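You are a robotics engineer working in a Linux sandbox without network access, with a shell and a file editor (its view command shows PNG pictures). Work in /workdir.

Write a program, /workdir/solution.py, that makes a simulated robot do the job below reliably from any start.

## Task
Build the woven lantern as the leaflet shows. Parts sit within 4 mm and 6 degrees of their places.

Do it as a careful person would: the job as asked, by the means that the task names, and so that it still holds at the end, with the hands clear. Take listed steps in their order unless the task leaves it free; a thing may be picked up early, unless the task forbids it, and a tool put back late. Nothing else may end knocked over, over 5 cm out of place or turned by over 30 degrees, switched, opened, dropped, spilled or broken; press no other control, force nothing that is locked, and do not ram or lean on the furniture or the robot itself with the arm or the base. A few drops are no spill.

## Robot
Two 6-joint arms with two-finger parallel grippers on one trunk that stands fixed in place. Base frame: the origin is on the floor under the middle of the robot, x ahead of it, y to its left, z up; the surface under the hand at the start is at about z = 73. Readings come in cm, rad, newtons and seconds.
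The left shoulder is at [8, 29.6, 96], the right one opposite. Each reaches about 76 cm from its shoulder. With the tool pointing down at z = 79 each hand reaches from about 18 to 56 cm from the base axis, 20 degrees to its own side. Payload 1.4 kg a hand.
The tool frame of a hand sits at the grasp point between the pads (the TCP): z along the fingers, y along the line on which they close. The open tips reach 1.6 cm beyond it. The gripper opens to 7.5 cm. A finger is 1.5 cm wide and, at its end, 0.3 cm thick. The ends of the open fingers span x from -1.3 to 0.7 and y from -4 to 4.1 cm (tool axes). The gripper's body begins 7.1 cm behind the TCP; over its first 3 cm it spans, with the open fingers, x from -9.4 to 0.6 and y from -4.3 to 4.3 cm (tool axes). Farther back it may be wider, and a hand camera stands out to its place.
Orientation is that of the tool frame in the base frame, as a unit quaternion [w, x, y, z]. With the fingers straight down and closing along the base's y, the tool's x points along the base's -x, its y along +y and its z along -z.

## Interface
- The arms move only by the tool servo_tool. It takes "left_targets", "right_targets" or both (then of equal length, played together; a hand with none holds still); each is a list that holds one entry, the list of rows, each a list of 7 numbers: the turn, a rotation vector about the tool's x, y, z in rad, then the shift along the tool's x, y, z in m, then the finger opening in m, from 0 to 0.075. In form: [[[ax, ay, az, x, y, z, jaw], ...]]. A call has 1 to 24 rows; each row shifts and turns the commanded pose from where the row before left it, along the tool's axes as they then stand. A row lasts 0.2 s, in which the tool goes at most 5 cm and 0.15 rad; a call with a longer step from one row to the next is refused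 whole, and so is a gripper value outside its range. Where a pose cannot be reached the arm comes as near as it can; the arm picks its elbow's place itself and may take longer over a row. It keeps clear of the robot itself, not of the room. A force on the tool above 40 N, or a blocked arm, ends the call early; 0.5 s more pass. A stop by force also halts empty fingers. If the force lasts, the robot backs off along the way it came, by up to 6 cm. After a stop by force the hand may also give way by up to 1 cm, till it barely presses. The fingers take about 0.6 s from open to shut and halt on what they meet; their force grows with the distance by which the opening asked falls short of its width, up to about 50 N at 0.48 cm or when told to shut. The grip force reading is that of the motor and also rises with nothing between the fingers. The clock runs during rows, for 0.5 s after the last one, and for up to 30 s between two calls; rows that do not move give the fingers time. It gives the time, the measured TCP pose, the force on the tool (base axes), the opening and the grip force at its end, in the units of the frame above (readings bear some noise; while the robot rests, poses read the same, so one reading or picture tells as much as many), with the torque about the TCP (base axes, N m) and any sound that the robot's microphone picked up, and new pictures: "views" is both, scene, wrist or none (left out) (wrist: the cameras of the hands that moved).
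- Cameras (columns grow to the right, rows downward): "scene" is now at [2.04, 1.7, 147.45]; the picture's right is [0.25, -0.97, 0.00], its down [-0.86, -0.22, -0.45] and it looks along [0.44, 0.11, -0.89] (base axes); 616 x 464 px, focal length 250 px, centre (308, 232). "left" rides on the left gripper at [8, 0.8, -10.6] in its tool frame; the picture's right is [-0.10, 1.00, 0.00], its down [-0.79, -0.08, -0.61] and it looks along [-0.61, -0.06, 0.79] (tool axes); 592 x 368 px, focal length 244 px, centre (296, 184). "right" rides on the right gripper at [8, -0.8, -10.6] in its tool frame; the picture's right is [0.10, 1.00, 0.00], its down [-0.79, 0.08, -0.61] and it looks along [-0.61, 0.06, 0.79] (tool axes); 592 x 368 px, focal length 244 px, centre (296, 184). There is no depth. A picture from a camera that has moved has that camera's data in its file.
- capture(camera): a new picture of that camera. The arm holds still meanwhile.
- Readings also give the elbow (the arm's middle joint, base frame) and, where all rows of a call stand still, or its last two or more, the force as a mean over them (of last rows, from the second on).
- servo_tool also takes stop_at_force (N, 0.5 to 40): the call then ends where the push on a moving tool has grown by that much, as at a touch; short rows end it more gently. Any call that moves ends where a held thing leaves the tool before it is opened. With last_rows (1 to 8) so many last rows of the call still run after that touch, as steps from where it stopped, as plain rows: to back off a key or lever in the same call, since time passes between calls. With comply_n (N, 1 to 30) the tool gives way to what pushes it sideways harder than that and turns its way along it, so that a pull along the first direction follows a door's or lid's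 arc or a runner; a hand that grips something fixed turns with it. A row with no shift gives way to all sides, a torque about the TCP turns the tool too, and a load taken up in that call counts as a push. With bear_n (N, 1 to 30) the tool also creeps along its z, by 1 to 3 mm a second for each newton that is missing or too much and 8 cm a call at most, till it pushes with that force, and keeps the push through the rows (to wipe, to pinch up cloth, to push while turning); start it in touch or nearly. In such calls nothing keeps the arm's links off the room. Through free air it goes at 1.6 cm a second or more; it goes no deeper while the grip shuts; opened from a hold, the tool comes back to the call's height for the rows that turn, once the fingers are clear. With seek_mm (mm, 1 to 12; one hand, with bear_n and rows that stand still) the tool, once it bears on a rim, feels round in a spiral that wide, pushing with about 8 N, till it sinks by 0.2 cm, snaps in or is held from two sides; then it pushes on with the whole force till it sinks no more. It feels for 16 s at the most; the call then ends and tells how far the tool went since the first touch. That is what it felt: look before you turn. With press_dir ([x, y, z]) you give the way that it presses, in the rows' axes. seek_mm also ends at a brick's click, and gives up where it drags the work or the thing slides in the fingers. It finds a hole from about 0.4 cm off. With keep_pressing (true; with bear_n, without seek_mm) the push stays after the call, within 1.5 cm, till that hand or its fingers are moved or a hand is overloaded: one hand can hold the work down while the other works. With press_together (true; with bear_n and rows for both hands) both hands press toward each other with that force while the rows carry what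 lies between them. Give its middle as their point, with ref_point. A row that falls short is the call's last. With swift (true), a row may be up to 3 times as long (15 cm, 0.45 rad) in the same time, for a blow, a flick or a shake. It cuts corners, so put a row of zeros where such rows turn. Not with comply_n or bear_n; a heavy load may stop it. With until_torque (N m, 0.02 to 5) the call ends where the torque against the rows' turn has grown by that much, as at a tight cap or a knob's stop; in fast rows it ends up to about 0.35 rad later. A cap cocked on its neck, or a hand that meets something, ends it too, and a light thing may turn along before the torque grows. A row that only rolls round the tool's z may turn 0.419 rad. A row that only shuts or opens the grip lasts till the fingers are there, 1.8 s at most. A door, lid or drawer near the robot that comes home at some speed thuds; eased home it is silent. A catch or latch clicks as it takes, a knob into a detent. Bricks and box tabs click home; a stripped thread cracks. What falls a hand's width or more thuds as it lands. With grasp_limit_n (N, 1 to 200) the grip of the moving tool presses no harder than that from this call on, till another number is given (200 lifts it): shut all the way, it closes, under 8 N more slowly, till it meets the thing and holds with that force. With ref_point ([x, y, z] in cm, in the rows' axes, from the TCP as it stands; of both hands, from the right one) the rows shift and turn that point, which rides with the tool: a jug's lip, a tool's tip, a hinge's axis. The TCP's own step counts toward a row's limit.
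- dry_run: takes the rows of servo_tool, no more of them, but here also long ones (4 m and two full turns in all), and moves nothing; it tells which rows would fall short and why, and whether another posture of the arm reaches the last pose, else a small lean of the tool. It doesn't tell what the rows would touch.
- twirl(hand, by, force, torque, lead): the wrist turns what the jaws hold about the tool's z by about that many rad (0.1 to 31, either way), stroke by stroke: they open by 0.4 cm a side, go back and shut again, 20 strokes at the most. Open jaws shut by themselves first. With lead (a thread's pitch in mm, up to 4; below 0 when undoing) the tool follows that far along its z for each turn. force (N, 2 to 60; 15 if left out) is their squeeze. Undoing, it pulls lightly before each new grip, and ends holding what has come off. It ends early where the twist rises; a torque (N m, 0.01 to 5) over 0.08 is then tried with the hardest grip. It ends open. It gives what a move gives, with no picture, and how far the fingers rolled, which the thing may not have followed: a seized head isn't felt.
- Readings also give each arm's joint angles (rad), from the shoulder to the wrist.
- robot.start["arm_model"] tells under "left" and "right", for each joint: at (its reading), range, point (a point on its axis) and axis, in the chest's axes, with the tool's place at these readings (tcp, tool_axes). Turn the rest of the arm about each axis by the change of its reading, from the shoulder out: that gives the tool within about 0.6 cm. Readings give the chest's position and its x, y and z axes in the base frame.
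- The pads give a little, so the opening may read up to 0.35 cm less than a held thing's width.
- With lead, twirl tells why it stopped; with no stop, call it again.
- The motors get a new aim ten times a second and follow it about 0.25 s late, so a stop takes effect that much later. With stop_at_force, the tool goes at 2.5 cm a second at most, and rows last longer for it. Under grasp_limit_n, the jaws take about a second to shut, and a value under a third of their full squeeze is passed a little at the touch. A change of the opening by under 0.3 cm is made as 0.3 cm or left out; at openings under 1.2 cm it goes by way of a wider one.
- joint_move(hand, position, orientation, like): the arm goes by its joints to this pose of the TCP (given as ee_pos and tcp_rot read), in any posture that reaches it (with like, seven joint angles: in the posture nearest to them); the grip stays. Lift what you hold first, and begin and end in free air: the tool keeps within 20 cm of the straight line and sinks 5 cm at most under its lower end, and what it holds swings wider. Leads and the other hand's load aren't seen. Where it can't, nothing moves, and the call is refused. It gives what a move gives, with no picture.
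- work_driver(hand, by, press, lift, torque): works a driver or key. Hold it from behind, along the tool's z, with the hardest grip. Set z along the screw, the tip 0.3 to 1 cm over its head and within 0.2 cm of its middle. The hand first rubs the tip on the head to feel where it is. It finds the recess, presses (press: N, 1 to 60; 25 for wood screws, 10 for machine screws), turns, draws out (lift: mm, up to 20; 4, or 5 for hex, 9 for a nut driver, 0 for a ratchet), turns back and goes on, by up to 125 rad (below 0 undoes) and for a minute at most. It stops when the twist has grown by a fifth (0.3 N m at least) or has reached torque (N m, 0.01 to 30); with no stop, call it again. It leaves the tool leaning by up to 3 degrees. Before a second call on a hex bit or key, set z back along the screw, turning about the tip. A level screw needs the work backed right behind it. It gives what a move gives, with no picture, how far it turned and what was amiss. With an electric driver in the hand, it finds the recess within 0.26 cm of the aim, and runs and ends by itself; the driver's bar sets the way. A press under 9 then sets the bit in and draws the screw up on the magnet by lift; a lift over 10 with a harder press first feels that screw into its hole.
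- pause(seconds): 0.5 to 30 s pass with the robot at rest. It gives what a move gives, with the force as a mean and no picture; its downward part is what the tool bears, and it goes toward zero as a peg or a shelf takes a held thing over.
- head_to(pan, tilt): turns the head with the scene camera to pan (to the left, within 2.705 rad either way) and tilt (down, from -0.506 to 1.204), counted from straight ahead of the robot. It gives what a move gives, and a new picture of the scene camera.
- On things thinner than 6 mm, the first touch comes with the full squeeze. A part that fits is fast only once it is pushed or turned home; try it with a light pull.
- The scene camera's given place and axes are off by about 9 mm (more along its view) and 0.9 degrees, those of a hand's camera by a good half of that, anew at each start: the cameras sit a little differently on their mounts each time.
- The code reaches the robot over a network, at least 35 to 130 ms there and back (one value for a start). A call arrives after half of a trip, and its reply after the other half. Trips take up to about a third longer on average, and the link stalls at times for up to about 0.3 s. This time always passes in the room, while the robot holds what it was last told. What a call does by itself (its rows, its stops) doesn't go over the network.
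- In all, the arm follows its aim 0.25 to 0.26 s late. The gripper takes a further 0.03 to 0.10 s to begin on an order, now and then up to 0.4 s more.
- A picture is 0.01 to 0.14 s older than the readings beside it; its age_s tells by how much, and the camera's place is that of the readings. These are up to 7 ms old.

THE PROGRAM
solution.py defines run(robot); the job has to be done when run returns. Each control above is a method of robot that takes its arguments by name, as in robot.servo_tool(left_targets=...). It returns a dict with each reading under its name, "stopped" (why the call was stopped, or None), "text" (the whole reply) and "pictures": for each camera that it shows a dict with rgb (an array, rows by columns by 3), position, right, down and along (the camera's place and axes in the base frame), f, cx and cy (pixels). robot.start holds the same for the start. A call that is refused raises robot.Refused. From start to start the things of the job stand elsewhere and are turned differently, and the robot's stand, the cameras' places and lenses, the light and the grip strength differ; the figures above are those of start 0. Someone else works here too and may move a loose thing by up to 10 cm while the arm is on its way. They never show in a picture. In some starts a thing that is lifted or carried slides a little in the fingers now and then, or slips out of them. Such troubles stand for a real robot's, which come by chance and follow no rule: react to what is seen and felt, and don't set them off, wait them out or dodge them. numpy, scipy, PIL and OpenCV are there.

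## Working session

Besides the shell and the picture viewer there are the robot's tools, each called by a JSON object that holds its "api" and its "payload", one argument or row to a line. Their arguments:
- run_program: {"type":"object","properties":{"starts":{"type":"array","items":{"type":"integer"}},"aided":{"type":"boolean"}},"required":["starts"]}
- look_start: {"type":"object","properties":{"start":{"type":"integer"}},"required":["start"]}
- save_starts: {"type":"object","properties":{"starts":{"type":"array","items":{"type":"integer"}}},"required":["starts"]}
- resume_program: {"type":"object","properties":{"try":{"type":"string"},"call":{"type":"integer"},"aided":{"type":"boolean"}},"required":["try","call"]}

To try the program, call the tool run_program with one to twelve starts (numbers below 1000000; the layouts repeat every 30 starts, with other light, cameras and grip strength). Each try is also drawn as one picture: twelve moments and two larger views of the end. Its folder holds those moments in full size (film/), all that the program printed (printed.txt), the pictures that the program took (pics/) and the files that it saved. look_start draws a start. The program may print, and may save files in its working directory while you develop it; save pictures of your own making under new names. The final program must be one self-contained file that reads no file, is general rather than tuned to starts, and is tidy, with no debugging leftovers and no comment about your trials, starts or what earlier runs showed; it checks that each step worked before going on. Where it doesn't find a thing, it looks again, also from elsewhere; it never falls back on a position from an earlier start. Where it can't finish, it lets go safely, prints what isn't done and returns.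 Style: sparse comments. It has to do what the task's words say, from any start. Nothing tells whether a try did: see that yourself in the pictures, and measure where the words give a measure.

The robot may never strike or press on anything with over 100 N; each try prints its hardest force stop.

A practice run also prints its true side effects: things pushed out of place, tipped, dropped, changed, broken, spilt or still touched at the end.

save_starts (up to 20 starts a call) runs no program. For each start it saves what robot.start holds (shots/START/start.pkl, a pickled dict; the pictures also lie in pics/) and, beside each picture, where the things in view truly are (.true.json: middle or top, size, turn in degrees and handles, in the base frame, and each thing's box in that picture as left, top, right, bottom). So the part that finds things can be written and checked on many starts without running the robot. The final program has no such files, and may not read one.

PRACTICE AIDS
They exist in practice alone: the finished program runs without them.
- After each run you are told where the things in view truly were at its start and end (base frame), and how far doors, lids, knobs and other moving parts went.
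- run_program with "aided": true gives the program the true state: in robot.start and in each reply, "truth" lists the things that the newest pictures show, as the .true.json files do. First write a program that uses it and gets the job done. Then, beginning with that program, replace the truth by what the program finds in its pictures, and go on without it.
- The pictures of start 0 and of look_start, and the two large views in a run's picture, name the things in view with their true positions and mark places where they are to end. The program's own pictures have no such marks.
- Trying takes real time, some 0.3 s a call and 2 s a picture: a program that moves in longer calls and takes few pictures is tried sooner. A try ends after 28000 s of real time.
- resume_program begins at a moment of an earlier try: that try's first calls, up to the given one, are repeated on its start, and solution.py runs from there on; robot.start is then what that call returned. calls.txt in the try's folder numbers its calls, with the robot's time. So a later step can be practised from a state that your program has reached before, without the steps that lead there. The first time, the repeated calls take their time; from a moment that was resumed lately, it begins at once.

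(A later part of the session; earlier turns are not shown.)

```bash
cd /workdir && cat src/h_parts.py src/i_job.py src/x_log.py src/y_base.py src/z_apex.py
```

```text
def grip_on(name, yaw, tilt, side):
    """The tool's pose in a part's frame: across the candle, spread in the crown's hole, or on a band's wall."""
    shape, R = SHAPES[name], attitude(yaw, tilt)
    if name == "candle":
        return pose((shape.height - 1.5) * Z - R @ [-0.4, 0, 0.5], R)
    if name == "crown":
        return pose((shape.height - 1.3) * Z - R @ [0, 0, 1.6], R)
    R, z = turn(yaw * Z) @ turn(side * LEAN * X) @ attitude(0, tilt), shape.height - 0.9
    wall = z * Z + np.interp(z, *shape.profile.T[::-1]) * side * level(yaw + np.pi / 2)
    return pose(wall - R @ [-0.4, 0, 0.7], R)


def way_off(tool):
    """The shift that takes the tool off a part: up, or back along the fingers where they point at the trunk."""
    return 4.5 * (tool[:3, 2] / tool[2, 2] if tool[0, 2] < -0.3 else Z)


def jaws_for(name):
    """The openings for coming up to a part, for holding it and for letting it go."""
    return {"candle": (6.2, 0, 5.0), "crown": (0.6, 3.2, 0.6)}.get(name, (3.0, 0, 1.4))


def grips_for(name):
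    """(cost, tilt, side) of the grips that hold a part well."""
    tilts = [20, 10, 30, 0, 40] if name == "crown" else [20, 10, 30, 0, 40, 50, -12, -25, -38]
    rate = 0.03 if name == "crown" else 0.01
    return [(rate * abs(tilt - 20), np.radians(tilt), side) for tilt in tilts for side in ((1,) if name in ("candle", "crown") else (1, -1))]


class Parts:
    """The steps that pick up the round parts and put them on the foot. The right hand only brings them nearer."""

    def seat(self, name):
        height = 0 if name == "candle" else 0.2 + 2.9 * STACK.index(name)
        return pose(self.foot[:3, 3] + height * Z)

    def lantern(self):
        return ["foot", "ring", *self.placed, *(("rib", hole) for hole in self.holes)]

    def pick_plan(self, hand, name, T, grips):
        """The tool's pose for picking up a part that lies at T, and its clearance."""
        bearing, options = hand.arm.bearing(T[:3, 3]), []
        for (cost, tilt, side), yaw in itertools.product(grips, np.radians(np.arange(-100, 101, 12.5))):
            tool = T @ grip_on(name, bearing + yaw, tilt, side)
            options.append((cost + 0.4 * abs(yaw), [tool, shifted(tool, way_off(tool))], tool))
        return hand.choose(options, 1.3, [name, "table", "arm"], jaws_for(name)[0], NO_BALLS)

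    def slide(self, tool):
        """How far above its seat a band has to be let go, so that the hand keeps clear of the ribs."""
        balls, heights = moved(hand_balls(1.4), tool), np.arange(17, 0.1, -0.2)
        balls = balls[np.linalg.norm(balls[:, :2] - self.foot[:2, 3], axis=1) < 7 + balls[:, 3]]
        P = balls[:, :3] + heights[:, None, None] * Z
        room = np.min([(self.solids["rib", hole](P) - balls[:, 3]).min(1) for hole in self.holes], 0)
        return heights[np.minimum.accumulate(room) > 0.3].min(initial=17)

    def put_plan(self, name, held):
        """The part's poses over the lantern and where it is let go, and the clearance."""
        hand, seat, options = self.left, self.seat(name), []
        facing = heading(inv(held)[:3, 1]) - np.pi / 2
        hover = (RING_TOP + 1.4 if name == "candle" else 92.8) - seat[2, 3]
        for yaw in np.radians(np.arange(-90, 91, 7.5)):
            T = seat @ pose(R=turn((hand.arm.bearing(seat[:3, 3]) + yaw - facing) * Z))
            slide = self.slide(T @ inv(held)) if "band" in name else 0
            poses = shifted(T, hover * Z), shifted(T, slide * Z)
            options.append((0.4 * abs(yaw) + 0.25 * slide, [P @ inv(held) for P in poses], poses))
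        return hand.choose(options, 1.3, self.lantern() + ["arm"], jaws_for(name)[2], NO_BALLS)

    def fitting_grips(self, name):
        """The grips with which the left hand can put a part in its place, with the cost of doing so."""
        fitting = []
        for cost, tilt, side in grips_for(name):
            if name == "candle" and tilt < 0:
                continue
            held = inv(grip_on(name, 0, tilt, side))
            poses, room = self.put_plan(name, held)
            spare = self.put_plan(name, held @ pose(-Z, turn(0.05 * Y)))[1] if room > 0.8 else 0
            if spare > 0.5:
                fitting.append((cost + 0.25 * (poses[1][2, 3] - self.seat(name)[2, 3]), tilt, side))
        return fitting

    def carrier(self, name, fitting):
        """Which hand takes a part, the tool's pose for it, and whether it can go on to the lantern."""
        tool, room = self.pick_plan(self.left, name, self.at[name], fitting)
        if room > 0.8:
            return self.left, tool, True
        plans = [(hand, *self.pick_plan(hand, name, self.at[name], grips_for(name))) for hand in self.hands]
        hand, other_tool, other_room = max(plans, key=lambda plan: min(plan[2], 1.3) - 0.01 * np.linalg.norm(plan[0].arm.point[0] - self.at[name][:3, 3]))
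        if room > max(other_room - 0.2, 0.2):
            return self.left, tool, True
        if other_room < 0.1:
            raise Trouble(f"the {name} is out of reach")
        return hand, other_tool, False

    def fetch(self, name):
        """Ends with the part in the left hand; one that lies awkwardly is first set down nearer."""
        if name not in self.at:
            self.survey(name)
        fitting = self.fitting_grips(name)
        for _ in range(4):
            hand = self.carrier(name, fitting)[0]
            self.ready(hand)
            self.locate(hand, name)
            chosen, tool, onward = self.carrier(name, fitting)
            self.ready(chosen)
            self.pick(chosen, name, tool)
            if onward:
                return
            self.set_down(chosen, fitting)
        raise Trouble(f"the {name} cannot be brought in reach")

    def pick(self, hand, name, tool):
        wide, tight, _ = jaws_for(name)
        hand.go(shifted(tool, way_off(tool)), jaw=wide, rest=1, picture=True)
        T, score = find_part(hand.view(NO_BALLS), SHAPES[name], self.at[name], 2)
        self.note("pick", hand.side, name, offset(self.at[name], T)[3:], round(score, 2), np.degrees(heading(tool[:3, 1]) - np.pi / 2), np.degrees(np.arcsin(-tool[2, 0])))
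        if score < 0.48:
            raise Trouble(f"the {name} is not under the hand")
        tool = shifted(tool, offset(self.at[name], T)[3:])
        if np.linalg.norm(offset(hand.T, tool)[3:5]) > 0.4:
            hand.glide(shifted(tool, 0.85 * way_off(tool)), step=1.5)
        hand.glide(tool, step=1.5)
        hand.settle(tool, 0.2)
        hand.grip(tight)
        hand.hold(name, inv(hand.T) @ T)
        hand.check_hold()
        del self.at[name]
        self.furnish()
        hand.rise(way_off(tool), rest=1, picture=True)
        self.see_load(hand)

    def see_load(self, hand):
        view = hand.view(NO_BALLS)
        view.T = hand.mount
        held, quality = find_held_part(view, SHAPES[hand.holds], hand.held)
        self.note("held", hand.holds, hand.gap, offset(hand.held, held), round(quality, 2))
        if quality > 0.3:
            hand.hold(hand.holds, held)

    def free_spots(self, hand, radius):
        """Bare places on the table, the handiest first."""
        spots = spots_in(24, 52, -28, 60, 3)
        solids = [drum(T[:3, 3], SHAPES[name].radius, 80) for name, T in self.at.items()]
        solids += [self.solids[name] for name in ("foot", "block", "leaflet")]
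        spots = spots[np.min([solid(spots + Z) for solid in solids], 0) > radius + 2.5]
        far = lambda hand: np.linalg.norm(spots[:, :2] - hand.arm.point[0, :2], axis=1)
        return spots[np.argsort(np.abs(far(self.left) - 40) + np.maximum(far(hand) - 45, 0) + 0.5 * np.abs(spots[:, 0] - 32))]

    def set_down(self, hand, fitting=None):
        """Sets a part on the table, where the left hand can take it with a fitting grip."""
        name, facing = hand.holds, heading(inv(hand.held)[:3, 1]) - np.pi / 2
        for spot in self.free_spots(hand, SHAPES[name].radius)[:40]:
            options = []
            for yaw in np.radians(np.arange(-90, 91, 15)):
                tool = pose(spot + 0.25 * Z, turn((hand.arm.bearing(spot) + yaw - facing) * Z)) @ inv(hand.held)
                options.append((0.4 * abs(yaw), [tool, shifted(tool, 4.5 * Z)], tool))
            tool, room = hand.choose(options, 1.5, ["table"], jaws_for(name)[2], NO_BALLS)
            if room > 1 and (not fitting or self.pick_plan(self.left, name, pose(spot), fitting)[1] > 1.2):
                break
        else:
            raise Trouble(f"there is no place to set the {name} down")
        self.note("set down", hand.side, name, spot)
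        hand.go(shifted(tool, 4.5 * Z), rest=1, picture=True)
        place = tool @ hand.held
        self.see_load(hand)
        tool = place @ inv(hand.held)
        hand.glide(tool, step=1.2)
        hand.settle(tool, 0.2, hand.held[:3, 3])
        hand.let_go(jaws_for(name)[2])
        hand.rise(4.5 * Z)
        self.at[name] = pose(spot)
        self.furnish()

    def hover(self, name):
        """Brings the load over its place and sees how it lies in the fingers; returns where it is let go."""
        hand = self.left
        self.ready(hand)
        for move in (hand.go, hand.glide):
            poses, room = self.put_plan(name, hand.held)
            if room < 0.2:
                raise Trouble(f"the {name} lies badly in the fingers")
            before = hand.held
            move(poses[0] @ inv(hand.held), rest=1, picture=True)
            self.see_load(hand)
            if np.linalg.norm(offset(before, hand.held) * [7, 7, 7, 1, 1, 1]) < 0.5:
                break
        return poses[1]

    def add_candle(self):
        hand = self.left
        self.fetch("candle")
        seat = self.hover("candle")
        for attempt in range(6):
            view = hand.view(moved([[0, 0, z, 2.0] for z in (0.5, 2, 3.5, 5)], hand.T @ hand.held))
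            foot, _, quality = fit_outline([view], self.foot, foot_outline, (8, 5, 3, 2), [0.01] * 3 + [0.5] * 3)
            self.note("ring", offset(self.foot, foot), round(quality, 2))
            if quality < 0.4:
                raise Trouble("the foot is not in its place")
            mouth = apply(foot, (RING_TOP - FOOT_TOP) * Z) + 0.04 * max(attempt - 1, 0) * level(2.4 * attempt)
            at = lambda height: pose(mouth + height * Z, seat[:3, :3]) @ inv(hand.held)
            if self.insert(at, mouth, Z, 1.4) > 0.65:
                break
            hand.glide(at(1.4), step=0.7, rest=1, picture=True)
            self.see_load(hand)
        else:
            raise Trouble("the candle does not go into the ring")
        hand.let_go(jaws_for("candle")[2])
        hand.rise(5.5 * Z, rest=1, picture=True)
        elsewhere = (self.look_at(hand, mouth, yaw, 0.3, 18, ["ring"]) and self.candle_stands() for yaw in (0.7, -0.7))
        if not self.candle_stands() and not any(elsewhere):
            raise Trouble("the candle does not stand in the ring")
        self.placed.append("candle")
        self.furnish()

    def candle_stands(self):
        outline, spread = SHAPES["candle"].outline, [1e-3] * 3 + [0.05] * 3
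        T, _, quality = fit_outline([self.left.view(NO_BALLS)], self.seat("candle"), outline, (6, 4, 3), spread)
        self.note("candle", offset(self.seat("candle"), T)[3:], round(quality, 2))
        return quality > 0.4 and np.linalg.norm(offset(self.seat("candle"), T)) < 0.7

    def add_ring(self, name):
        """Lowers a band or the crown over the ribs as far as the hand can follow, and lets it go."""
        hand = self.left
        if name not in self.placed:
            self.fetch(name)
            low = self.hover(name)
            self.note("slide", name, round(low[2, 3] - self.seat(name)[2, 3], 1))
            hand.glide(low @ inv(hand.held), step=1.5)
            hand.settle(low @ inv(hand.held), 0.1, hand.held[:3, 3], 6)
            self.note("off", apply(hand.T, hand.held[:3, 3]) - low[:3, 3])
            hand.let_go(jaws_for(name)[2])
            hand.rise((93.5 - low[2, 3]) * Z)
            self.placed.append(name)
            self.furnish()
        self.true_up()

    def stack_offsets(self):
        """How far each band, and the crown, lies off the lantern's middle."""
        views, offsets = self.lantern_views(), {}
        for name in self.placed[1:]:
            others = [self.solids[other] for other in self.lantern() if other != name]
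            off, quality = find_stacked_part(views, SHAPES[name], self.seat(name), others)
            self.note("   stack", name, off[:2], round(quality, 2))
            if quality < 0.3 and name == self.placed[-1]:
                self.placed.pop()
                raise Trouble(f"the {name} is not on its seat")
            if quality > 0.3 and name != STACK[0]:
                offsets[name] = off * [1, 1, 0]
        return offsets

    def true_up(self):
        """Pushes what has landed off the middle to its place, from the bottom up. The ribs centre the lowest band."""
        pushed, way, deeper = None, None, 0
        for _ in range(7):
            for name, off in self.stack_offsets().items():
                if np.linalg.norm(off) > (0.23 if name == self.placed[-1] else 0.28):
                    again = name == pushed and unit(off) @ way > 0.7
                    pushed, way, deeper = name, unit(off), again * (deeper + 0.6 * np.linalg.norm(off))
                    if self.push(name, way, deeper):
                        break
                    if np.linalg.norm(off) > 0.38:
                        raise Trouble(f"the {name} lies off the middle, out of the fingers' reach")
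            else:
                return
        raise Trouble("the bands do not stay in the middle")

    def push_options(self, name, way):
        """Poses in which the tips of the shut fingers just touch a seated part, from about this side."""
        seat, balls, bearing = self.seat(name), hand_balls(0), self.left.arm.bearing(self.foot[:3, 3])
        tips, shape = balls[balls[:, 2] > 1], SHAPES[name]
        for aside, yaw, tilt, lean in itertools.product((0, 0.35, -0.35), np.arange(-1.6, 1.7, 0.4), (0, 0.4, 0.8), (0, 0.3, 0.6)):
            out = level(heading(way) + aside)
            R = turn(lean * np.cross(Z, out)) @ attitude(bearing + yaw, tilt)
            tip = tips[np.argmin(tips[:, :3] @ R.T @ out)]
            reach = np.interp(1.2, *shape.profile.T[::-1]) + shape.skin + tip[3]
            T = pose(seat[:3, 3] + 1.2 * Z + reach * out - R @ tip[:3], R)
            gaps = self.solids[name](apply(T, balls[:, :3])) - balls[:, 3]
            if gaps[balls[:, 2] < 0].min() > 0.25:
                T = shifted(T, -gaps.min() * out)
                yield 0.8 * abs(aside) + 0.1 * (abs(yaw) + tilt + abs(lean - 0.3)), [T, shifted(T, 2.2 * out)], (T, out, tip[:3])

    def push(self, name, way, deeper):
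        hand = self.left
        choice, room = hand.choose(self.push_options(name, way), 0.8, [name], 0)
        self.note("push", name, way[:2], round(deeper, 2), round(room, 2))
        if room < 0.4:
            return False
        T, out, tip = choice
        T = shifted(T, -deeper * out)
        hand.go(shifted(T, 2.2 * out), margin=1.5, jaw=0)
        hand.glide(shifted(T, 0.9 * out), step=1)
        for _ in range(7):
            left = (apply(hand.T, tip) - apply(T, tip)) @ out
            self.note("   at", apply(hand.T, tip) - apply(T, tip), round(left, 2))
            if left < 0.07:
                break
            hand.nudge(0.6 * hand.correction(shifted(T, left * out), tip) - np.r_[0, 0, 0, 0.6 * left * out])
        hand.glide(shifted(T, 2.2 * out), step=1)
        return True


class Job(Sighting, Ribs, Parts):
    def __init__(self, robot):
        self.robot = robot
        self.solids = {"things": box(pose([60, 0, 80]), [45, 70, 12]), "leaflet": box(pose([70, 20, 85]), [15, 40, 15])}
        self.hands = self.left, self.right = Hand(robot, "left", self.solids), Hand(robot, "right", self.solids)
        self.left.other, self.right.other = self.right, self.left
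        self.at, self.slots, self.holes, self.placed = {}, set(range(8)), {}, []
        self.good_grip = True

    def build(self):
        self.attempt(self.get_bearings)
        self.attempt(self.add_candle)
        for _ in range(6):
            while len(self.holes) < 8:
                self.attempt(self.add_rib)
            if self.attempt(self.true_ribs):
                break
        for name in STACK:
            self.attempt(self.add_ring, name)

    def attempt(self, step, *args):
        for left in range(5, -1, -1):
            try:
                if left < 5:
                    self.recover()
                return step(*args)
            except (Trouble, self.robot.Refused) as trouble:
                self.note("TROUBLE", step.__name__, trouble)
                if not left:
                    raise Trouble(str(trouble)) from None

    def recover(self):
        """Backs off, and finds out anew where everything is."""
        for hand in self.hands:
            hand.rise(4 * Z)
        if self.left.calibrated:
            for hand in self.hands:
                if hand.holds in SHAPES:
                    self.set_down(hand)
            self.survey()
            self.refind_foot()

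    def withdraw(self):
        for hand in self.hands:
            try:
                hand.rise(4 * Z)
                if hand.holds:
                    self.set_down(hand)
                hand.park()
            except (Trouble, self.robot.Refused) as trouble:
                print(f"The {hand.side} hand could not be drawn back: {trouble}.")


def run(robot):
    job = Job(robot)
    try:
        job.build()
        print("The lantern is built.")
    except Trouble as trouble:
        missing = [name for name in ["candle"] + STACK if name not in job.placed]
        print(f"Not finished: {trouble}. Ribs missing: {8 - len(job.holes)}; parts missing: {', '.join(missing) or 'none'}.")
    job.withdraw()
import pickle, traceback
np.set_printoptions(suppress=True,precision=2,linewidth=170)
OUT=[]
def log(*a):
    if not OUT: OUT.append(open('out.txt','w'))
    print(*a,file=OUT[0]); OUT[0].flush()
class Spy:
    def __init__(s,robot): s.r=robot; s.start=robot.start; s.Refused=robot.Refused; s.L=[robot.start]
    def __getattr__(s,n):
        def call(**k):
            r=getattr(s.r,n)(**k); s.L.append(r)
            extra=[l for l in r['text'].split('\n') if l and not l.startswith(('left_','right_','chest','head','time','left joints','right joints','Picture','pictures','taken'))]
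            if extra or r.get('stopped'): log('  #',len(s.L)-1,n,r.get('stopped'),[e[:200] for e in extra])
            return r
        return call
    def n(s): return len(s.L)-1
    def truth(s,name):
        for r in s.L[::-1]:
            t=[t for t in r.get('truth') or [] if name in t['name']]
            if t: return t
    def save(s): pickle.dump(s.L,open('log.pkl','wb'))
import os
final_run=run
def note(s,*a): log(s.robot.n(),*a)
Job.note=note
_attempt=Job.attempt
def attempt(s,step,*args):
    n=s.robot.n()
    if s.skip and step.__name__ in('get_bearings',) or step.__name__=='add_candle' and 'candle' in s.placed or s.skip and step.__name__=='add_ring' and args[0] in s.placed: return
    d={k:v for k,v in s.__dict__.items() if k not in('robot','solids','left','right','hands','skip')}
    for h in s.hands: d[h.side]={k:v for k,v in h.__dict__.items() if k not in('robot','solids','other','reply','as_read')}; d[h.side]['arm']=h.arm.__dict__
    STATES[n]=pickle.dumps(d); log(n,'STEP',step.__name__,*[a for a in args if isinstance(a,str)])
    return _attempt(s,step,*args)
Job.attempt=attempt; Job.skip=False; STATES={}
_init=Job.__init__
def init(s,robot):
    if RESUME:
        old=pickle.load(open('/workdir/runs/%s/log.pkl'%RESUME[0],'rb'))[:RESUME[1]+1]; now=robot.start; robot.start=old[0]; robot.L=old
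        _init(s,robot); STATES.update({k:v for k,v in pickle.load(open('/workdir/runs/%s/states.pkl'%RESUME[0],'rb')).items() if k<=RESUME[1]})
        d=pickle.loads(STATES[RESUME[1]])
        for h in s.hands:
            e=d.pop(h.side); h.arm.__dict__.update(e.pop('arm')); h.__dict__.update(e); h.take(now)
        s.__dict__.update(d); s.skip=True; s.furnish()
    else: _init(s,robot)
Job.__init__=init
def run(robot):
    robot=Spy(robot)
    try: final_run(robot)
    except Exception: log(traceback.format_exc()); print('EXC')
    robot.save(); pickle.dump(STATES,open('states.pkl','wb'))
def apex(self):
    hand=self.left; b=hand.arm.bearing(self.foot[:3,3]); opts=[]
    for z,yaw,tilt in itertools.product((105,107),np.arange(-2.25,2.3,.25),(-0.35,-0.5)):
        R=attitude(b+yaw,tilt); T=pose(self.foot[:3,3]*[1,1,0]+z*Z-R@hand.mount[:3,3],R)
        opts.append((0.1*abs(yaw)+0.02*(z-104),[T],T))
    T,room=hand.choose(opts,1.8,jaw=7.5)
    if room>1.2: hand.go(T,margin=1.5,jaw=7.5,rest=1,picture=True)
    self.note('apex',room)
_ring=Job.add_ring
def add_ring(self,name):
    if name in('black band','crown'): apex(self)
    return _ring(self,name)
Job.add_ring=add_ring
```

```bash
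cd /workdir && cat src/c_view.py src/c_view2.py
```

```text
def table_colour(picture):
    rgb = picture["rgb"].astype(float)
    greenness = rgb[..., 1] - rgb[..., ::2].max(2)
    return rgb[greenness >= 0.6 * np.percentile(greenness, 97)].mean(0) + 1


class View:
    """A picture together with the pose of the camera that took it. What lies behind the hidden balls is unknown."""

    def __init__(self, picture, T=None, table=None, hidden=()):
        self.rgb = picture["rgb"].astype(np.float32)
        self.f, self.centre = picture["f"], np.array([picture["cx"], picture["cy"]]) - 0.5
        axes = np.stack([picture["right"], picture["down"], picture["along"]], 1)
        self.T = pose(picture["position"], turn(turn_of(axes))) if T is None else T
        table = table_colour(picture) if table is None else table
        mask = np.zeros(self.rgb.shape[:2], np.uint8)
        for ball in hidden:
            depth = (ball[:3] - self.eye) @ self.T[:3, 2]
            if depth > 2 * ball[3]:
                cv2.circle(mask, self.pixel(ball[:3]).round().astype(int).tolist(), int(self.f * ball[3] / depth) + 4, 1, -1)
        self.rgb[mask > 0] = np.nan
        self.red = self.rgb[..., 0]
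        self.green = self.rgb[..., 1] - self.red
        self.cane = self.rgb[..., 1] - 1.08 * table[1] / table[2] * self.rgb[..., 2]
        self.tint = np.log((self.rgb + 5) / (table + 5))
        warm, dark = (self.tint[..., 0] - self.tint[..., 1] - 0.04) / 0.1, (-self.tint[..., 1] - 0.4) / 0.25
        self.thing = np.clip(np.maximum(warm, dark), 0, 1)

    @property
    def eye(self):
        return self.T[:3, 3]

    def pixel(self, P):
        p = (P - self.eye) @ self.T[:3, :3]
        return self.centre + self.f * p[..., :2] / np.maximum(p[..., 2:], 1e-3)

    def ray(self, u):
        u = (np.asarray(u) - self.centre) / self.f
        return unit(np.concatenate([u, np.ones(u.shape[:-1] + (1,))], -1) @ self.T[:3, :3].T)

    def on_level(self, u, z):
        ray = self.ray(u)
        return self.eye + ray * (z - self.eye[2]) / ray[..., 2:]

    def look(self, image, P):
        return sample(image, self.pixel(P))


def sample(image, u):
    if image.ndim == 3:
        return np.stack([sample(image[..., k], u) for k in range(3)], -1)
    return ndimage.map_coordinates(image, [u[..., 1], u[..., 0]], order=1, cval=np.nan)


def find_edges(image, u, normal, reach):
    """How far along each normal the image rises most steeply, and by how much; in colour, any change counts."""
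    steps = np.arange(-reach - 1, reach + 1.01, 0.25)
    profile = sample(image, u[:, None] + steps[:, None] * normal[:, None])
    rise = np.nan_to_num(profile[:, 6:] - profile[:, :-6])
    rise = rise if image.ndim == 2 else np.linalg.norm(rise, axis=-1)
    best, near = rise.argmax(1), np.arange(-6, 7)
    height = rise.max(1)
    window = np.take_along_axis(rise, np.clip(best[:, None] + near, 0, rise.shape[1] - 1), 1)
    weight = np.maximum(window - height[:, None] / 2, 0)
    return steps[best + 3] + 0.25 * (weight @ near) / (weight.sum(1) + 1e-9), height


def fit_outline(views, T, outline, reaches, spread, pivot=np.zeros(3)):
    """Moves a model from pose T until its outline lies on the pictures' edges.

    outline(view, eye, reach) yields (image, least rise, points, tangents, directions of the rise) in the
    model's frame; spread is how far it may turn about its pivot and shift. Returns the pose, its information
    matrix and the share of outline points that found their edge.
    """
    T = T @ pose(pivot)
    first, prior = T, np.diag(1 / np.square(spread))

    def edges(view, reach):
        for image, least, P, along, rising in outline(view, apply(inv(T), view.eye) + pivot, reach):
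            P = P - pivot
            u = view.pixel(apply(T, P))
            normal = unit(view.pixel(apply(T, P + 0.01 * along)) - u + 1e-12)[:, ::-1] * [1, -1]
            normal *= np.sign(np.sum(normal * (view.pixel(apply(T, P + 0.01 * rising)) - u), 1))[:, None]
            shift, rise = find_edges(image, u, normal, reach)
            yield np.c_[P, u + shift[:, None] * normal, normal, rise > least][np.isfinite(sample(view.red, u))]

    def misses(view, found):
        P, edge, normal, _ = np.split(found[found[:, 7] > 0], [3, 5, 7], 1)
        world = apply(T, P)
        u, depth = view.pixel(world), (world - view.eye) @ view.T[:3, 2]
        slope = np.c_[view.f * normal, -np.sum(normal * (u - view.centre), 1)] / depth[:, None] @ view.T[:3, :3].T
        return np.c_[np.cross(world - T[:3, 3], slope), slope, np.sum((edge - u) * normal, 1)]

    for reach in reaches:
        found = [np.vstack([np.zeros((0, 8)), *edges(view, reach)]) for view in views]
        for _ in range(4):
            rows = np.vstack(list(map(misses, views, found)))
            J, miss = rows[:, :6], rows[:, 6]
            weight = 4 / (1 + (miss / (0.25 * reach)) ** 2)
            information = J.T @ (J * weight[:, None])
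            T = nudged(T, np.linalg.solve(information + prior, J.T @ (weight * miss) - prior @ offset(first, T)))
    return T @ pose(-pivot), information, np.sum(np.abs(miss) < max(1, reach / 2)) / max(sum(map(len, found)), 20)


def rim(centre, radius, n):
    """Points, tangents and outward directions of a level circle."""
    out = around(n)
    return centre + radius * out, np.cross(Z, out), out


def fit_fingers(view, gap):
    """The tool's pose, and its information matrix, from the outline of the open fingers.

    The view's pose is that of the camera in the tool frame, as it is read.
    """
    image, curves = np.log(view.rgb.max(2) + 10), []
    for s in (-1, 1):
        z = np.linspace(1, -4.2, 24)
        curves.append((np.c_[FINGER_FRONT + 0 * z, s * (gap / 2 + np.interp(z, FINGER_Z, FINGER_THICK)), z], s * Y))
        z = np.linspace(1, -2.8, 16)
        x = np.interp(z, [-3, -2, -1, 0, 0.5, 1], [-3.72, -3.09, -2.45, -1.8, -1.36, -0.89])
        curves.append((np.c_[x, s * gap / 2 + 0 * z, z], -s * Y))
        curves.append((np.array([[FINGER_FRONT, s * (gap / 2 + y), 1.22] for y in (0.1, 0.15, 0.2)]), X + Z))
    P = np.vstack([c for c, _ in curves])
    along = np.vstack([np.gradient(c, axis=0) for c, _ in curves])
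    out = np.vstack([unit(d) + 0 * c for c, d in curves])
    grid = np.mgrid[-1.2:1.21:0.15, -1.2:1.21:0.15, -1.8:1.81:0.3].reshape(3, -1).T @ view.T[:3, :3].T
    soft, moved = cv2.GaussianBlur(image, (0, 0), 1.5), P + grid[:, None]
    contrast = view.look(soft, moved + 0.17 * out) - view.look(soft, moved - 0.17 * out)
    guess = grid[np.nansum(np.clip(contrast, -0.6, 0.6), 1).argmax()]
    outline = lambda *_: [(image, 0.2, P, along, out)]
    return fit_outline([view], pose(guess), outline, (6, 4, 3, 2, 2), [0.007] * 3 + [0.6] * 3)


def foot_rim(view, eye, reach):
    P, along, out = rim(np.zeros(3), FOOT_R, 96)
    P[out @ eye > FOOT_R, 2] = TABLE - FOOT_TOP
    yield view.green, 15, P, along, out


def foot_outline(view, eye, reach):
    yield from foot_rim(view, eye, reach)
    for hole in HOLE_CIRCLE * around(8):
        yield (view.red, 25, *rim(hole, HOLE_R, 16))


def find_foot(view, near, reach=5):
    """The foot's pose (origin on its top, x toward a hole), the information matrix and the fit's quality."""
    grid = np.mgrid[-reach:reach:0.25, -reach:reach:0.25].reshape(2, -1).T
    spots = np.c_[grid + near[:2, 3], np.full(len(grid), FOOT_TOP)][:, None]
    brown = np.clip(-view.green / 20, -1, 1)
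    contrast = view.look(brown, spots + 7.4 * around(48)) - view.look(brown, spots + 8.6 * around(48))
    T = pose(spots[np.nansum(contrast, 1).argmax(), 0])
    T = fit_outline([view], T, foot_rim, (9, 6), [0.03] * 3 + [2] * 3)[0]
    yaws = np.radians(np.arange(0, 45, 1.0))
    holes = HOLE_CIRCLE * level(yaws[:, None] + np.arange(8) * np.pi / 4)
    darkness = np.nanmean(view.look(cv2.GaussianBlur(view.red, (0, 0), 2), apply(T, holes)), 1)
    T = T @ pose(R=turn(yaws[np.nan_to_num(darkness, nan=255).argmin()] * Z))
    return fit_outline([view], T, foot_outline, (4, 3, 2, 2), [0.1] * 3 + [2] * 3)


def rack_outline(view, eye, reach):
    for out in around(4):
        u = np.linspace(-0.92, 0.92, 24)[:, None]
        along, outward = np.cross(Z, out) + 0 * u, out + 0 * u
        top, plate = (out + u * along) * RACK_BLOCK, (out + u * along) * RACK_PLATE
        facing = out @ (eye - out * RACK_PLATE)
        if facing > 2:
            yield view.red, 20, top, along, -outward
            yield view.green, 15, plate + (TABLE - RACK_TOP) * Z, along, outward
        elif -facing > eye[2] * (out @ (out * (RACK_PLATE - RACK_BLOCK))) / 2.5:
            yield view.green, 15, top, along, outward
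        elif facing < 0:
            yield view.green, 15, plate + (TABLE + 0.6 - RACK_TOP) * Z, along, outward


def find_rack(view, near, reach=5):
    """The rack's pose (origin in the middle of its top), the information matrix and the fit's quality."""
    grid = np.mgrid[-reach:reach:0.25, -reach:reach:0.25, 0:1].reshape(3, -1).T[:, None]
    wood, scores, guesses = np.clip(-view.green / 20, -1, 1) + view.red / 128, [], []
    images, _, P, _, rising = zip(*rack_outline(view, apply(inv(near), view.eye), 0))
    inward = np.vstack([d if image is view.red else -d for image, d in zip(images, rising)])
    for yaw in np.linspace(-0.12, 0.12, 7):
        guesses.append(near @ pose(R=turn(yaw * Z)))
        inside, outside = (view.look(wood, grid + apply(guesses[-1], np.vstack(P) + d * inward)) for d in (0.4, -0.4))
        scores.append(np.nansum(inside - outside, 1))
    i, j = np.unravel_index(np.argmax(scores), np.shape(scores))
    T = fit_outline([view], shifted(guesses[i], grid[j, 0]), rack_outline, (7, 5), [0.03] * 3 + [2] * 3)[0]
    return fit_outline([view], T, rack_outline, (4, 3, 2, 2), [0.1] * 3 + [2] * 3)


def turned_like(T, other):
    """The foot's pose T, with its holes numbered as in the other pose."""
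    eighths = np.round(offset(T, other)[2] / (np.pi / 4))
    return T @ pose(R=turn(eighths * np.pi / 4 * Z))


def whitener(information, jitter):
    covariance = np.linalg.inv(information + 1e-6 * np.eye(6)) + np.diag(np.square(jitter))
    return np.linalg.cholesky(np.linalg.inv(covariance)).T


def calibrate(arm, mount, fingers, sightings, marks, doubt):
    """Fits the joints' errors and the camera's mount to sightings of marks that stand on the table.

    Returns the mount, the marks' poses and the misfit.
    """
    spread = np.r_[[0.012] * 3, [0.05] * 3, [0.002] * 4, [0.007] * 3, [0.5] * 3, [1.5] * 3, doubt * len(marks)]
    seen_tool, finger_weights = fingers[0], whitener(fingers[1], [0.002] * 3 + [0.02] * 3)
    usual = np.mean([s[1] for s in sightings], 0)

    def unpack(x):
        arm.zero, arm.sag, arm.shift = x[:6], np.r_[0, x[6:10], 0], x[16:19]
        return nudged(mount, x[10:16]), [nudged(T, np.r_[0, 0, d, 0]) for T, d in zip(marks, x[19:].reshape(-1, 3))]

    def misses(x):
        camera, poses = unpack(x)
        out = [x / spread, finger_weights @ offset(seen_tool, mount @ inv(camera))]
        out.append((offset(arm.fk(usual), arm.fk(arm.true_angles(usual)))[3:] + arm.shift) / 0.3)
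        for mark, read, believed, seen, information in sightings:
            expected = believed @ inv(arm.fk(arm.true_angles(read)) @ camera) @ poses[mark]
            out.append(whitener(information, [0.003] * 3 + [0.1] * 3) @ offset(turned_like(seen, expected), expected))
        return np.concatenate(out)

    fit = least_squares(misses, np.zeros(len(spread)), x_scale=spread, loss="soft_l1", f_scale=2, max_nfev=12)
    return (*unpack(fit.x), np.sqrt(np.mean(fit.fun[len(spread) + 9:] ** 2)))


def caneness(view):
    return np.clip((view.cane / (view.rgb[..., 1] + 8) - 0.05) / 0.17, 0, 1)


def rib_score(view, image, tops, tips):
    """How well ribs with these ends match the picture: along their length, at the top and at the tip."""
    down = unit(tips - tops)[..., None, :]
    tops, tips = tops[..., None, :], tips[..., None, :]

    def mean(P):
        values = view.look(image, P)
        return np.nansum(values, -1) / np.maximum(np.isfinite(values).sum(-1), 1)

    def facing(end, side):
        face = RIB_R * np.cross(side, down)
        return end + face * np.sign(np.sum(face * (view.eye - end), -1, keepdims=True))

    body = tops + down * np.linspace(0.5, np.linalg.norm(tips - tops, axis=-1).max() - 0.5, 16)[:, None]
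    side, steps = unit(np.cross(down, body - view.eye)), np.array([0.15, 0.35, 0.6])[:, None] * down
    length = sum(mean(body + 0.2 * s * side) - mean(body + 0.62 * s * side) for s in (-1, 1)) / 2
    top, tip = facing(tops, side[..., :1, :]), facing(tips, side[..., -1:, :])
    return length, mean(top + steps) - mean(top - steps), mean(tip - 2 * steps) - mean(tip + 2 * steps)


def rib_outline(shown, top=True):
    """The outline of a rib whose origin is its tip, from `shown` cm above the tip upward."""
    def outline(view, eye, reach):
        face = unit(eye * [1, 1, 0])
        side, out = np.cross(Z, face), level(heading(face) + np.linspace(-0.8, 0.8, 7))
        axis = np.linspace(shown + 0.6, RIB_LEN - 2.5, 30)[:, None] * Z
        for s in (-1, 1):
            yield view.cane, 8, axis + s * RIB_R * side, Z + 0 * axis, -s * side + 0 * axis
        if top:
            yield view.rgb[..., 2], 12, (RIB_R - 0.07) * out + RIB_LEN * Z, np.cross(Z, out), Z + 0 * out
        if shown == 0:
            yield view.cane, 8, (RIB_R - 0.03) * out + 0.1 * Z, np.cross(Z, out), Z + 0 * out
    return outline


def upright(tip, top, like=np.eye(3)):
    """The pose of a rib from its ends, turned as little as may be from the axes `like`."""
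    up = unit(top - tip)
    axis = np.cross(like[:, 2], up)
    return pose(tip, turn(unit(axis + 1e-12) * np.arctan2(np.linalg.norm(axis), like[:, 2] @ up)) @ like)


def fit_rib(views, guess, outline, *how):
    T, _, quality = fit_outline(views, guess, outline, *how)
    return upright(T[:3, 3], apply(T, Z), guess[:3, :3]), quality


def find_standing_rib(view, rib, reach=1.4):
    """The pose of a rib whose tip is known, as at the bottom of a hole, and how sure that is."""
    lean = np.mgrid[-reach:reach + 0.01:0.07, -reach:reach + 0.01:0.07].reshape(2, -1).T
    tip, tops = rib[:3, 3], apply(rib, np.c_[lean, np.full(len(lean), RIB_LEN)])
    length, top, _ = rib_score(view, caneness(view), tops, (tops + tip) / 2)
    best = np.argmax(length + top - 0.3 * np.linalg.norm(lean, axis=1))
    guess = upright(tip, tops[best], rib[:3, :3])
    T = fit_rib([view], guess, rib_outline(5), (4, 3, 2), [0.02] * 3 + [0.1, 0.1, 0.01])[0]
    return T, min(length[best] + top[best], 2 * length[best] + 0.5)


def find_end_face(view, rib):
    """How far a held rib's top lies beyond where it is thought: there the yellow cane turns grey."""
    slides = np.arange(-1.9, 0.9, 0.03)
    front = 0.95 * RIB_R * level(heading(apply(inv(rib), view.eye)) + np.array([[-0.4], [0], [0.4]]))
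    red, blue = (view.look(view.rgb[..., k], apply(rib, front + (RIB_LEN + slides[:, None]) * Z)).mean(0) for k in (0, 2))
    greyer, lighter = (v[10:] - v[:-10] for v in (np.log((blue + 10) / (red + 10)), np.log(blue + 20)))
    edge = greyer + 0.7 * np.maximum(lighter, 0) > 0.13 + 1.5 / (blue[:-10] + 10)
    return slides[10 + edge.argmax()] if edge.any() else 0


def find_held_rib(view, tool, held):
    """The rib's pose in the tool frame, looked for round the pose `held`, and the fit's quality."""
    slide = find_end_face(view, tool @ held)
    swing, across = np.mgrid[-0.3:0.3:0.008, -0.02:0.021:0.008].reshape(2, -1)
    up = Rotation.from_rotvec(np.c_[across, swing, 0 * swing]).apply(held[:3, 2])
    tops, image = apply(held, (RIB_LEN - 1) * Z) + (1 + slide) * up, caneness(view)
    image[:80] *= np.clip(view.red[:80] / 30 - 2, 0, 1)
    length, _, tip = rib_score(view, image, apply(tool, tops), apply(tool, tops - RIB_LEN * up))
    best = np.argmax(length + tip - 0.5 * np.abs(swing))
    guess = tool @ upright(tops[best] - RIB_LEN * up[best], tops[best], held[:3, :3])
    T, quality = fit_rib([view], guess, rib_outline(0, False), (3, 2, 2), [0.02] * 3 + [0.03] * 3, (RIB_LEN - 1) * Z)
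    return inv(tool) @ T, min(quality, tip[best])


def find_offered_rib(views, rib):
    """The pose of a rib that the other hand holds out, from pictures of its free end, and how sure that is."""
    images = [caneness(view) for view in views]

    def scores(tops):
        return np.mean([rib_score(view, image, tops, tops - 5 * rib[:3, 2]) for view, image in zip(views, images)], 0)

    tops = apply(rib, np.mgrid[-2.5:2.51:0.12, -2.5:2.51:0.12, 0:1].reshape(3, -1).T + (RIB_LEN - 1.5) * Z)
    tops = tops[scores(tops)[0].argmax()] + np.arange(-1, 4, 0.1)[:, None] * rib[:3, 2]
    length, top, _ = scores(tops)
    best = np.argmax(length + top)
    guess = shifted(rib, tops[best] - apply(rib, RIB_LEN * Z))
    T = fit_rib(views, guess, rib_outline(8, False), (6, 4, 3, 2), [0.05] * 3 + [0.3] * 3, (RIB_LEN - 1) * Z)[0]
    return T @ pose(((tops[best] - apply(T, RIB_LEN * Z)) @ T[:3, 2]) * Z), length[best] + top[best]


def find_hole(view, hole):
    grid = hole + np.mgrid[-1:1.01:0.1, -1:1.01:0.1, 0:1].reshape(3, -1).T[:, None]
    contrast = np.nanmean(np.nan_to_num(view.look(view.red, grid + 0.7 * around(12)), nan=100), 1)
    contrast -= np.nan_to_num(view.look(view.red, grid + 0.25 * around(6)), nan=255).mean(1)
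    outline = lambda *_: [(view.red, 25, *rim(np.zeros(3), HOLE_R, 24))]
    T, _, quality = fit_outline([view], pose(grid[contrast.argmax(), 0]), outline, (3, 2, 2), [1e-4] * 3 + [0.3, 0.3, 1e-3])
    return T[:3, 3], quality
```

```bash
cd /workdir && cat src/c_view3.py src/c_view4.py; cat rp.py dev.py sub.py build.py
```

```text
class Shape:
    """A round part: all that lies within `skin` of its profile, a chain of (radius, height) points.

    Its tint is its colour against the table's, on a log scale; the mix of colours rises at its edge.
    """

    def __init__(self, profile, skin, tint, mix=(-1, 1, 0)):
        self.profile, self.skin, self.tint, self.mix = np.array(profile, float), skin, tint, np.float32(mix)
        self.radius, self.height = self.profile.max(0) + skin

    def hoops(self, step):
        return np.vstack([line(a, b, step)[:-1] for a, b in zip(self.profile, self.profile[1:])] + [self.profile[-1]])

    def distance(self, P):
        flat = np.stack([np.linalg.norm(P[..., :2], axis=-1), P[..., 2]], -1)
        return np.min([rod(a, b, self.skin)(flat) for a, b in zip(self.profile, self.profile[1:])], 0)

    def solid(self, T):
        return lambda P: self.distance(apply(inv(T), P))

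    def balls(self, T):
        P = np.vstack([z * Z + r * around(int(5 * r) + 1) for r, z in self.hoops(2.5)])
        return np.c_[apply(T, P), np.full(len(P), self.skin + 0.1)]

    def edges(self, eye, n=64, step=3.0):
        """Points of the silhouette, tangents, and directions that lead off the part."""
        r, z = self.hoops(min(step, self.radius / 2)).T[..., None, None]
        centres = (r * around(n) + z * Z).reshape(-1, 3)
        along, ray = np.cross(Z, centres), unit(centres - eye)
        off = unit(np.cross(along, ray) + 1e-9)
        P, along, ray, off = (np.r_[a, b] for a, b in ((centres, centres), (along, along), (ray, ray), (off, -off)))
        P = P + self.skin * off
        depths = line(-2 * self.radius - 2, 2 * self.radius + 2, 0.3)[:, None, None]
        seen = self.distance(P + depths * ray).min(0) > -0.015
        seen &= self.distance(P + 0.25 * off + depths * ray).min(0) > 0.15
        return P[seen], unit(along[seen] + 1e-9), off[seen]

    def outline(self, view, eye, reach):
        yield (view.rgb @ self.mix, 10, *self.edges(eye))

    def template(self, eye):
        """Points that lie just inside the silhouette, and points just outside it."""
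        P, _, off = self.edges(eye, 32)
        return P - (0.7 if self.profile[-1, 0] < 1 else 0.3) * off, P + 0.7 * off


def band(k, *looks):
    return Shape([(6.93 - 0.513 * k, 0.26), (6.52 - 0.513 * k, 2.64)], 0.255, *looks)


SHAPES = {
    "foot": Shape([(0.1, 0.2), (7.8, 0.2), (7.8, 1.8), (0.1, 1.8)], 0.2, (0.3, -0.1, -0.15)),
    "candle": Shape([(0.1, 0.15), (1.75, 0.15), (1.75, 4.85), (0.1, 4.85)], 0.15, (0.55, 0.35, 0.42), np.eye(3)),
    "black band": band(0, (-1, -1.08, -1.04), (0, 1, 0)),
    "wide openwork band": band(1, (0.38, 0.14, 0.08)),
    "striped band": band(2, (0.02, -0.22, -0.29)),
    "narrow openwork band": band(3, (0.35, 0.1, 0.04)),
    "red band": band(4, (0.06, -0.68, -0.67)),
    "crown": Shape([(4.38, 0.27), (4.1, 1.8), (3.4, 2.35), (0.1, 2.43)], 0.27, (-0.8, -0.95, -0.88), (0, 1, 0)),
}
STACK = list(SHAPES)[2:]


def spots_in(x0, x1, y0, y1, step):
    return np.mgrid[x0:x1:step, y0:y1:step, TABLE:TABLE + 1].reshape(3, -1).T


def matcher(view, tint):
    """A function that picks the spot where a thing of this tint best fills some points and leaves others bare."""
    def unlike(colour):
        amiss = colour - tint
        return 0.6 * np.maximum(np.abs(amiss.mean(-1)) - 0.12, 0) + 3 * np.maximum(amiss.std(-1) - 0.04, 0)

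    in_the_way = view.thing * np.clip(1.5 - 6 * unlike(view.tint), 0.5, 1.5)
    image = np.dstack([np.isfinite(view.thing), view.thing, in_the_way, view.tint])
    image = np.pad(np.nan_to_num(image).astype(np.float32), ((1, 1), (1, 1), (0, 0)))

    def mean(P):
        u = np.clip(view.pixel(P) + 1.5, 0, np.array(image.shape[1::-1]) - 1).astype(int)
        means = image[u[..., 1], u[..., 0]].mean(1)
        return means[:, 1:] / np.maximum(means[:, :1], 0.01), np.minimum(means[:, 0] / 0.6, 1)

    def best(spots, inside, outside):
        (filled, known), (bare, also_known) = mean(spots[:, None] + inside), mean(spots[:, None] + outside)
        score = (filled[:, 0] - bare[:, 1] - unlike(filled[:, 2:])) * known * also_known
        return score.max(), spots[score.argmax()]

    return best


def find_part(view, shape, near, reach):
    """The pose of a round part that lies on the table near a place, and how well it matches."""
    x, y, _ = spot = near[:3, 3]
    best = matcher(view, shape.tint)
    for width in (reach, 1):
        score, spot = best(spots_in(x - width, x + width, y - width, y + width, 0.2), *shape.template(view.eye - spot))
        x, y, _ = spot
    T = fit_outline([view], pose(spot), shape.outline, (8, 5, 3), [1e-3] * 3 + [1, 1, 0.01])[0]
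    T, _, quality = fit_outline([view], T, shape.outline, (3, 2), [0.005] * 3 + [0.3, 0.3, 0.1])
    return pose(T[:3, 3]), (score + quality) / 2


def find_held_part(view, shape, held):
    """A held part's pose in the tool frame, which is the view's frame, and the fit's quality."""
    def fit(reaches, tilt, shift):
        spread = [0.005, 0.012, 0.005, shift, 0.1, shift] if shape.radius < 3 else [tilt] * 3 + [shift] * 3
        return fit_outline([view], held, shape.outline, reaches, spread, shape.height / 2 * Z)[::2]

    near, far = fit((7, 4, 3, 3), 0.015, 0.3), fit((16, 10, 6, 4, 3, 3), 0.1, 1)
    return far if far[1] > near[1] + 0.15 else near


def search_table(view, names):
    """The poses of those parts that are seen; no two are given the same place."""
    matches, tile = [], spots_in(0, 12, 0, 12, 0.4) * [1, 1, 0]
    for name in names:
        best = matcher(view, SHAPES[name].tint)
        for corner in spots_in(14, 74, -54, 78, 12):
            inside, outside = SHAPES[name].template(view.eye - corner - [6, 6, 0])
            if len(inside) > 8:
                matches.append((*best(corner + tile, inside, outside), name))
    found = {}
    for score, spot, name in sorted(matches, key=lambda match: -match[0]):
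        apart = all(np.linalg.norm(spot - T[:3, 3]) > SHAPES[other].radius for other, T in found.items())
        if score > 0.6 and apart and name not in found:
            found[name] = pose(spot)
    return found


def search_rack(view):
    corners = np.sign(around(8)[1::2])
    border = np.vstack([line(a, b, 0.25) for a, b in zip(corners, np.roll(corners, 1, 0))])
    inside, outside = border * (RACK_BLOCK - 0.8) + 3 * Z, border * (RACK_PLATE + 1.5) + Z
    score, spot = matcher(view, (0.55, 0.22, 0.08))(spots_in(25, 65, -40, 40, 0.5), inside, outside)
    return pose([*spot[:2], RACK_TOP]) if score > 0.4 else None


def search_leaflet(view):
    """The leaflet's pose: the origin is in the middle of its lower edge, x toward its back."""
    up = np.linspace(1, 10, 10)[:, None] * LEAFLET_UP
    edges = (line(-20 * Y, 20 * Y, 1.2), Y, -LEAFLET_UP), (21 * Y + up, LEAFLET_UP, Y), (-21 * Y + up, LEAFLET_UP, -Y)
    P, along, out = (np.vstack([edge[i] + (i > 0) * 0 * edge[0] for edge in edges]) for i in range(3))
    best, spots, matches = matcher(view, (0.5, 0.3, 0.42)), spots_in(44, 72, -10, 55, 0.7), []
    for yaw in np.arange(-0.6, 0.61, 0.04):
        R = turn(yaw * Z)
        matches.append((*best(spots, (P - 0.9 * out) @ R.T, (P + 1.2 * out) @ R.T), R))
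    score, spot, R = max(matches, key=lambda match: match[0])
    outline = lambda *_: [(-view.red, 20, P, along, out)]
    return fit_outline([view], pose(spot, R), outline, (4, 3), [1e-4, 1e-4, 0.1, 1, 1, 1e-3])[0] if score > 0.4 else None


def in_the_open(P, eye, solids, beyond):
    """Which lines of sight to these points, and on for some way beyond them, pass all the solids."""
    rays = P + line(-22, beyond, 0.4)[:, None, None] * unit(P - eye)
    return np.min([solid(rays).min(0) for solid in solids], 0) > 0.05


def anchor(views, foot, screens):
    """The foot's place by its rim, and the fit's quality; each view is then turned to show it just there."""
    rims = {}
    for view in views:
        image, least, P, along, out = next(foot_rim(view, apply(inv(foot), view.eye), 0))
        seen = in_the_open(apply(foot, P + 0.3 * out), view.eye, screens, 0)
        rims[view] = [(image, least, P[seen], along[seen], out[seen])]
    outline = lambda view, *_: rims[view]
    foot, qualities = fit_outline(views, foot, outline, (8, 6, 4), [1e-4] * 3 + [1, 1, 1e-3])[0], []
    for view in views:
        T, _, quality = fit_outline([view], foot, outline, (5, 3, 2), [0.01] * 3 + [0.01] * 3, apply(inv(foot), view.eye))
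        view.T = foot @ inv(T) @ view.T
        qualities.append(quality)
    return foot, min(qualities)


def find_stacked_part(views, shape, seat, others):
    """How far a part lies off its seat in the lantern, and the fit's quality."""
    sides = {}
    for view in views:
        P, along, off = shape.edges(view.eye - seat[:3, 3], 128, 0.4)
        seen = in_the_open(seat[:3, 3] + P + 0.4 * off, view.eye, others, 22)
        sides[view] = [(view.rgb @ shape.mix, 10, P[seen], along[seen], off[seen])]
    T, _, quality = fit_outline(views, seat, lambda view, *_: sides[view], (8, 6, 4, 3), [1e-4] * 3 + [0.5, 0.5, 0.01])
    return offset(seat, T)[3:], quality


def find_rib_tops(views, tips, options, hidden):
    """For ribs that stand close together: which of each one's possible tops fits the pictures, and how well."""
    images, picks, fits = [caneness(view) - 0.5 for view in views], [len(tops) // 2 for tops in options], [0] * len(tips)
    along, across = np.linspace(hidden, 0.99, 30)[:, None, None], np.linspace(-0.34, 0.34, 5)[:, None, None, None]
    for k in list(range(len(tips))) * 3:
        body, unshared, whole = tips[k] + along * (options[k] - tips[k]), 0, 0
        for view, image in zip(views, images):
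            P, rest = body + across * unit(np.cross(options[k] - tips[k], body - view.eye)), image.copy()
            for j in set(range(len(tips))) - {k}:
                ends = np.array([tips[j], options[j][picks[j]]])
                side = RIB_R * unit(np.cross(ends[1] - ends[0], ends - view.eye))
                cv2.fillConvexPoly(rest, np.int32(16 * view.pixel(np.r_[ends + side, (ends - side)[::-1]])), 0, shift=4)
            unshared += np.nan_to_num(view.look(rest, P)).mean((0, 1))
            whole += np.nan_to_num(view.look(image, P)).mean((0, 1))
        picks[k] = np.argmax(unshared + 0.3 * whole)
        fits[k] = whole[picks[k]] / len(views) + 0.5
    return picks, fits


from dev import *
class Stub:
    class Refused(Exception): pass
class Run:
    def __init__(s,name):
        s.L=load('/workdir/runs/%s/log.pkl'%name); s.S=load('/workdir/runs/%s/states.pkl'%name); s.name=name
        s.lines=open('/workdir/runs/%s/out.txt'%name).read().split('\n')
    def calls(s,word): return [int(l.split()[0]) for l in s.lines if len(l.split())>1 and l.split()[0].isdigit() and l.split(None,1)[1].startswith(word)]
    def job(s,n,state=None):
        r=Stub(); r.start=s.L[0]; J=Job(r); J.note=lambda *a: print('   ',*a)
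        k=max(k for k in s.S if k<=n) if state is None else state
        d=pickle.loads(s.S[k])
        for h in J.hands:
            e=d.pop(h.side); h.arm.__dict__.update(e.pop('arm')); h.__dict__.update(e); h.take(s.L[n])
        J.__dict__.update(d)
        if isinstance(J.holes,set): J.holes={h:0 for h in J.holes}
        if k: J.furnish()
        return J
    def truth(s,n,name):
        for r in s.L[n::-1]:
            t=[t for t in r.get('truth') or [] if name in t['name']]
            if t: return t
import pickle,time,glob,sys,os
for _f in sorted(glob.glob('/workdir/src/[a-w]_*.py')): exec(compile(open(_f).read(),_f,'exec'))
np.set_printoptions(suppress=True,precision=2,linewidth=170)
def load(p): return pickle.load(open(p,'rb'))
def q2R(q): return Rotation.from_quat([q[1],q[2],q[3],q[0]]).as_matrix()
def sheet(ims,cols,out='/workdir/pics/a.png'):
    h=max(i.shape[0] for i in ims); w=max(i.shape[1] for i in ims)
    ims=[np.pad(i if i.ndim==3 else np.dstack([i]*3),((0,h-i.shape[0]),(0,w-i.shape[1]),(0,0))) for i in ims]
    while len(ims)%cols: ims.append(0*ims[0])
    cv2.imwrite(out,np.clip(np.vstack([np.hstack(ims[i:i+cols]) for i in range(0,len(ims),cols)]),0,255).astype(np.uint8)[...,::-1])
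def dots(im,u,s=1,col=(255,0,255),r=1):
    for q in np.reshape(u,(-1,2)):
        if np.all(np.abs(q)<5000): cv2.circle(im,(int((q[0]+.5)*s),int((q[1]+.5)*s)),r,col,-1)
    return im
def sub(p,*pairs):
    p='/workdir/src/'+p; s=open(p).read()
    for a,b in pairs:
        assert s.count(a)==1,(p,s.count(a),a[:70]); s=s.replace(a,b)
    open(p,'w').write(s)
def between(p,a,b,new):
    p='/workdir/src/'+p; s=open(p).read(); i=s.index(a); j=s.index(b,i+1) if b else len(s)
    open(p,'w').write(s[:i]+new+s[j:])
# build.py final | dev [TRY CALL] [extra.py]
import glob,sys,re
src=''.join(open(f).read() for f in sorted(glob.glob('/workdir/src/[a-w]_*.py')))
a=sys.argv[1:]
if a[0]=='final': src=re.sub(r'(?m)^ *self\.note\(.*\n','',src)
else:
    ex=[x for x in a[1:] if x.endswith('.py')]; a=[x for x in a if x not in ex]
    src+='RESUME=%r\n'%((a[1],int(a[2])) if len(a)>1 else None,)+''.join(open('/workdir/src/'+f).read() for f in ['x_log.py','y_base.py']+ex)
open('/workdir/solution.py','w').write(src.rstrip()+'\n')
```

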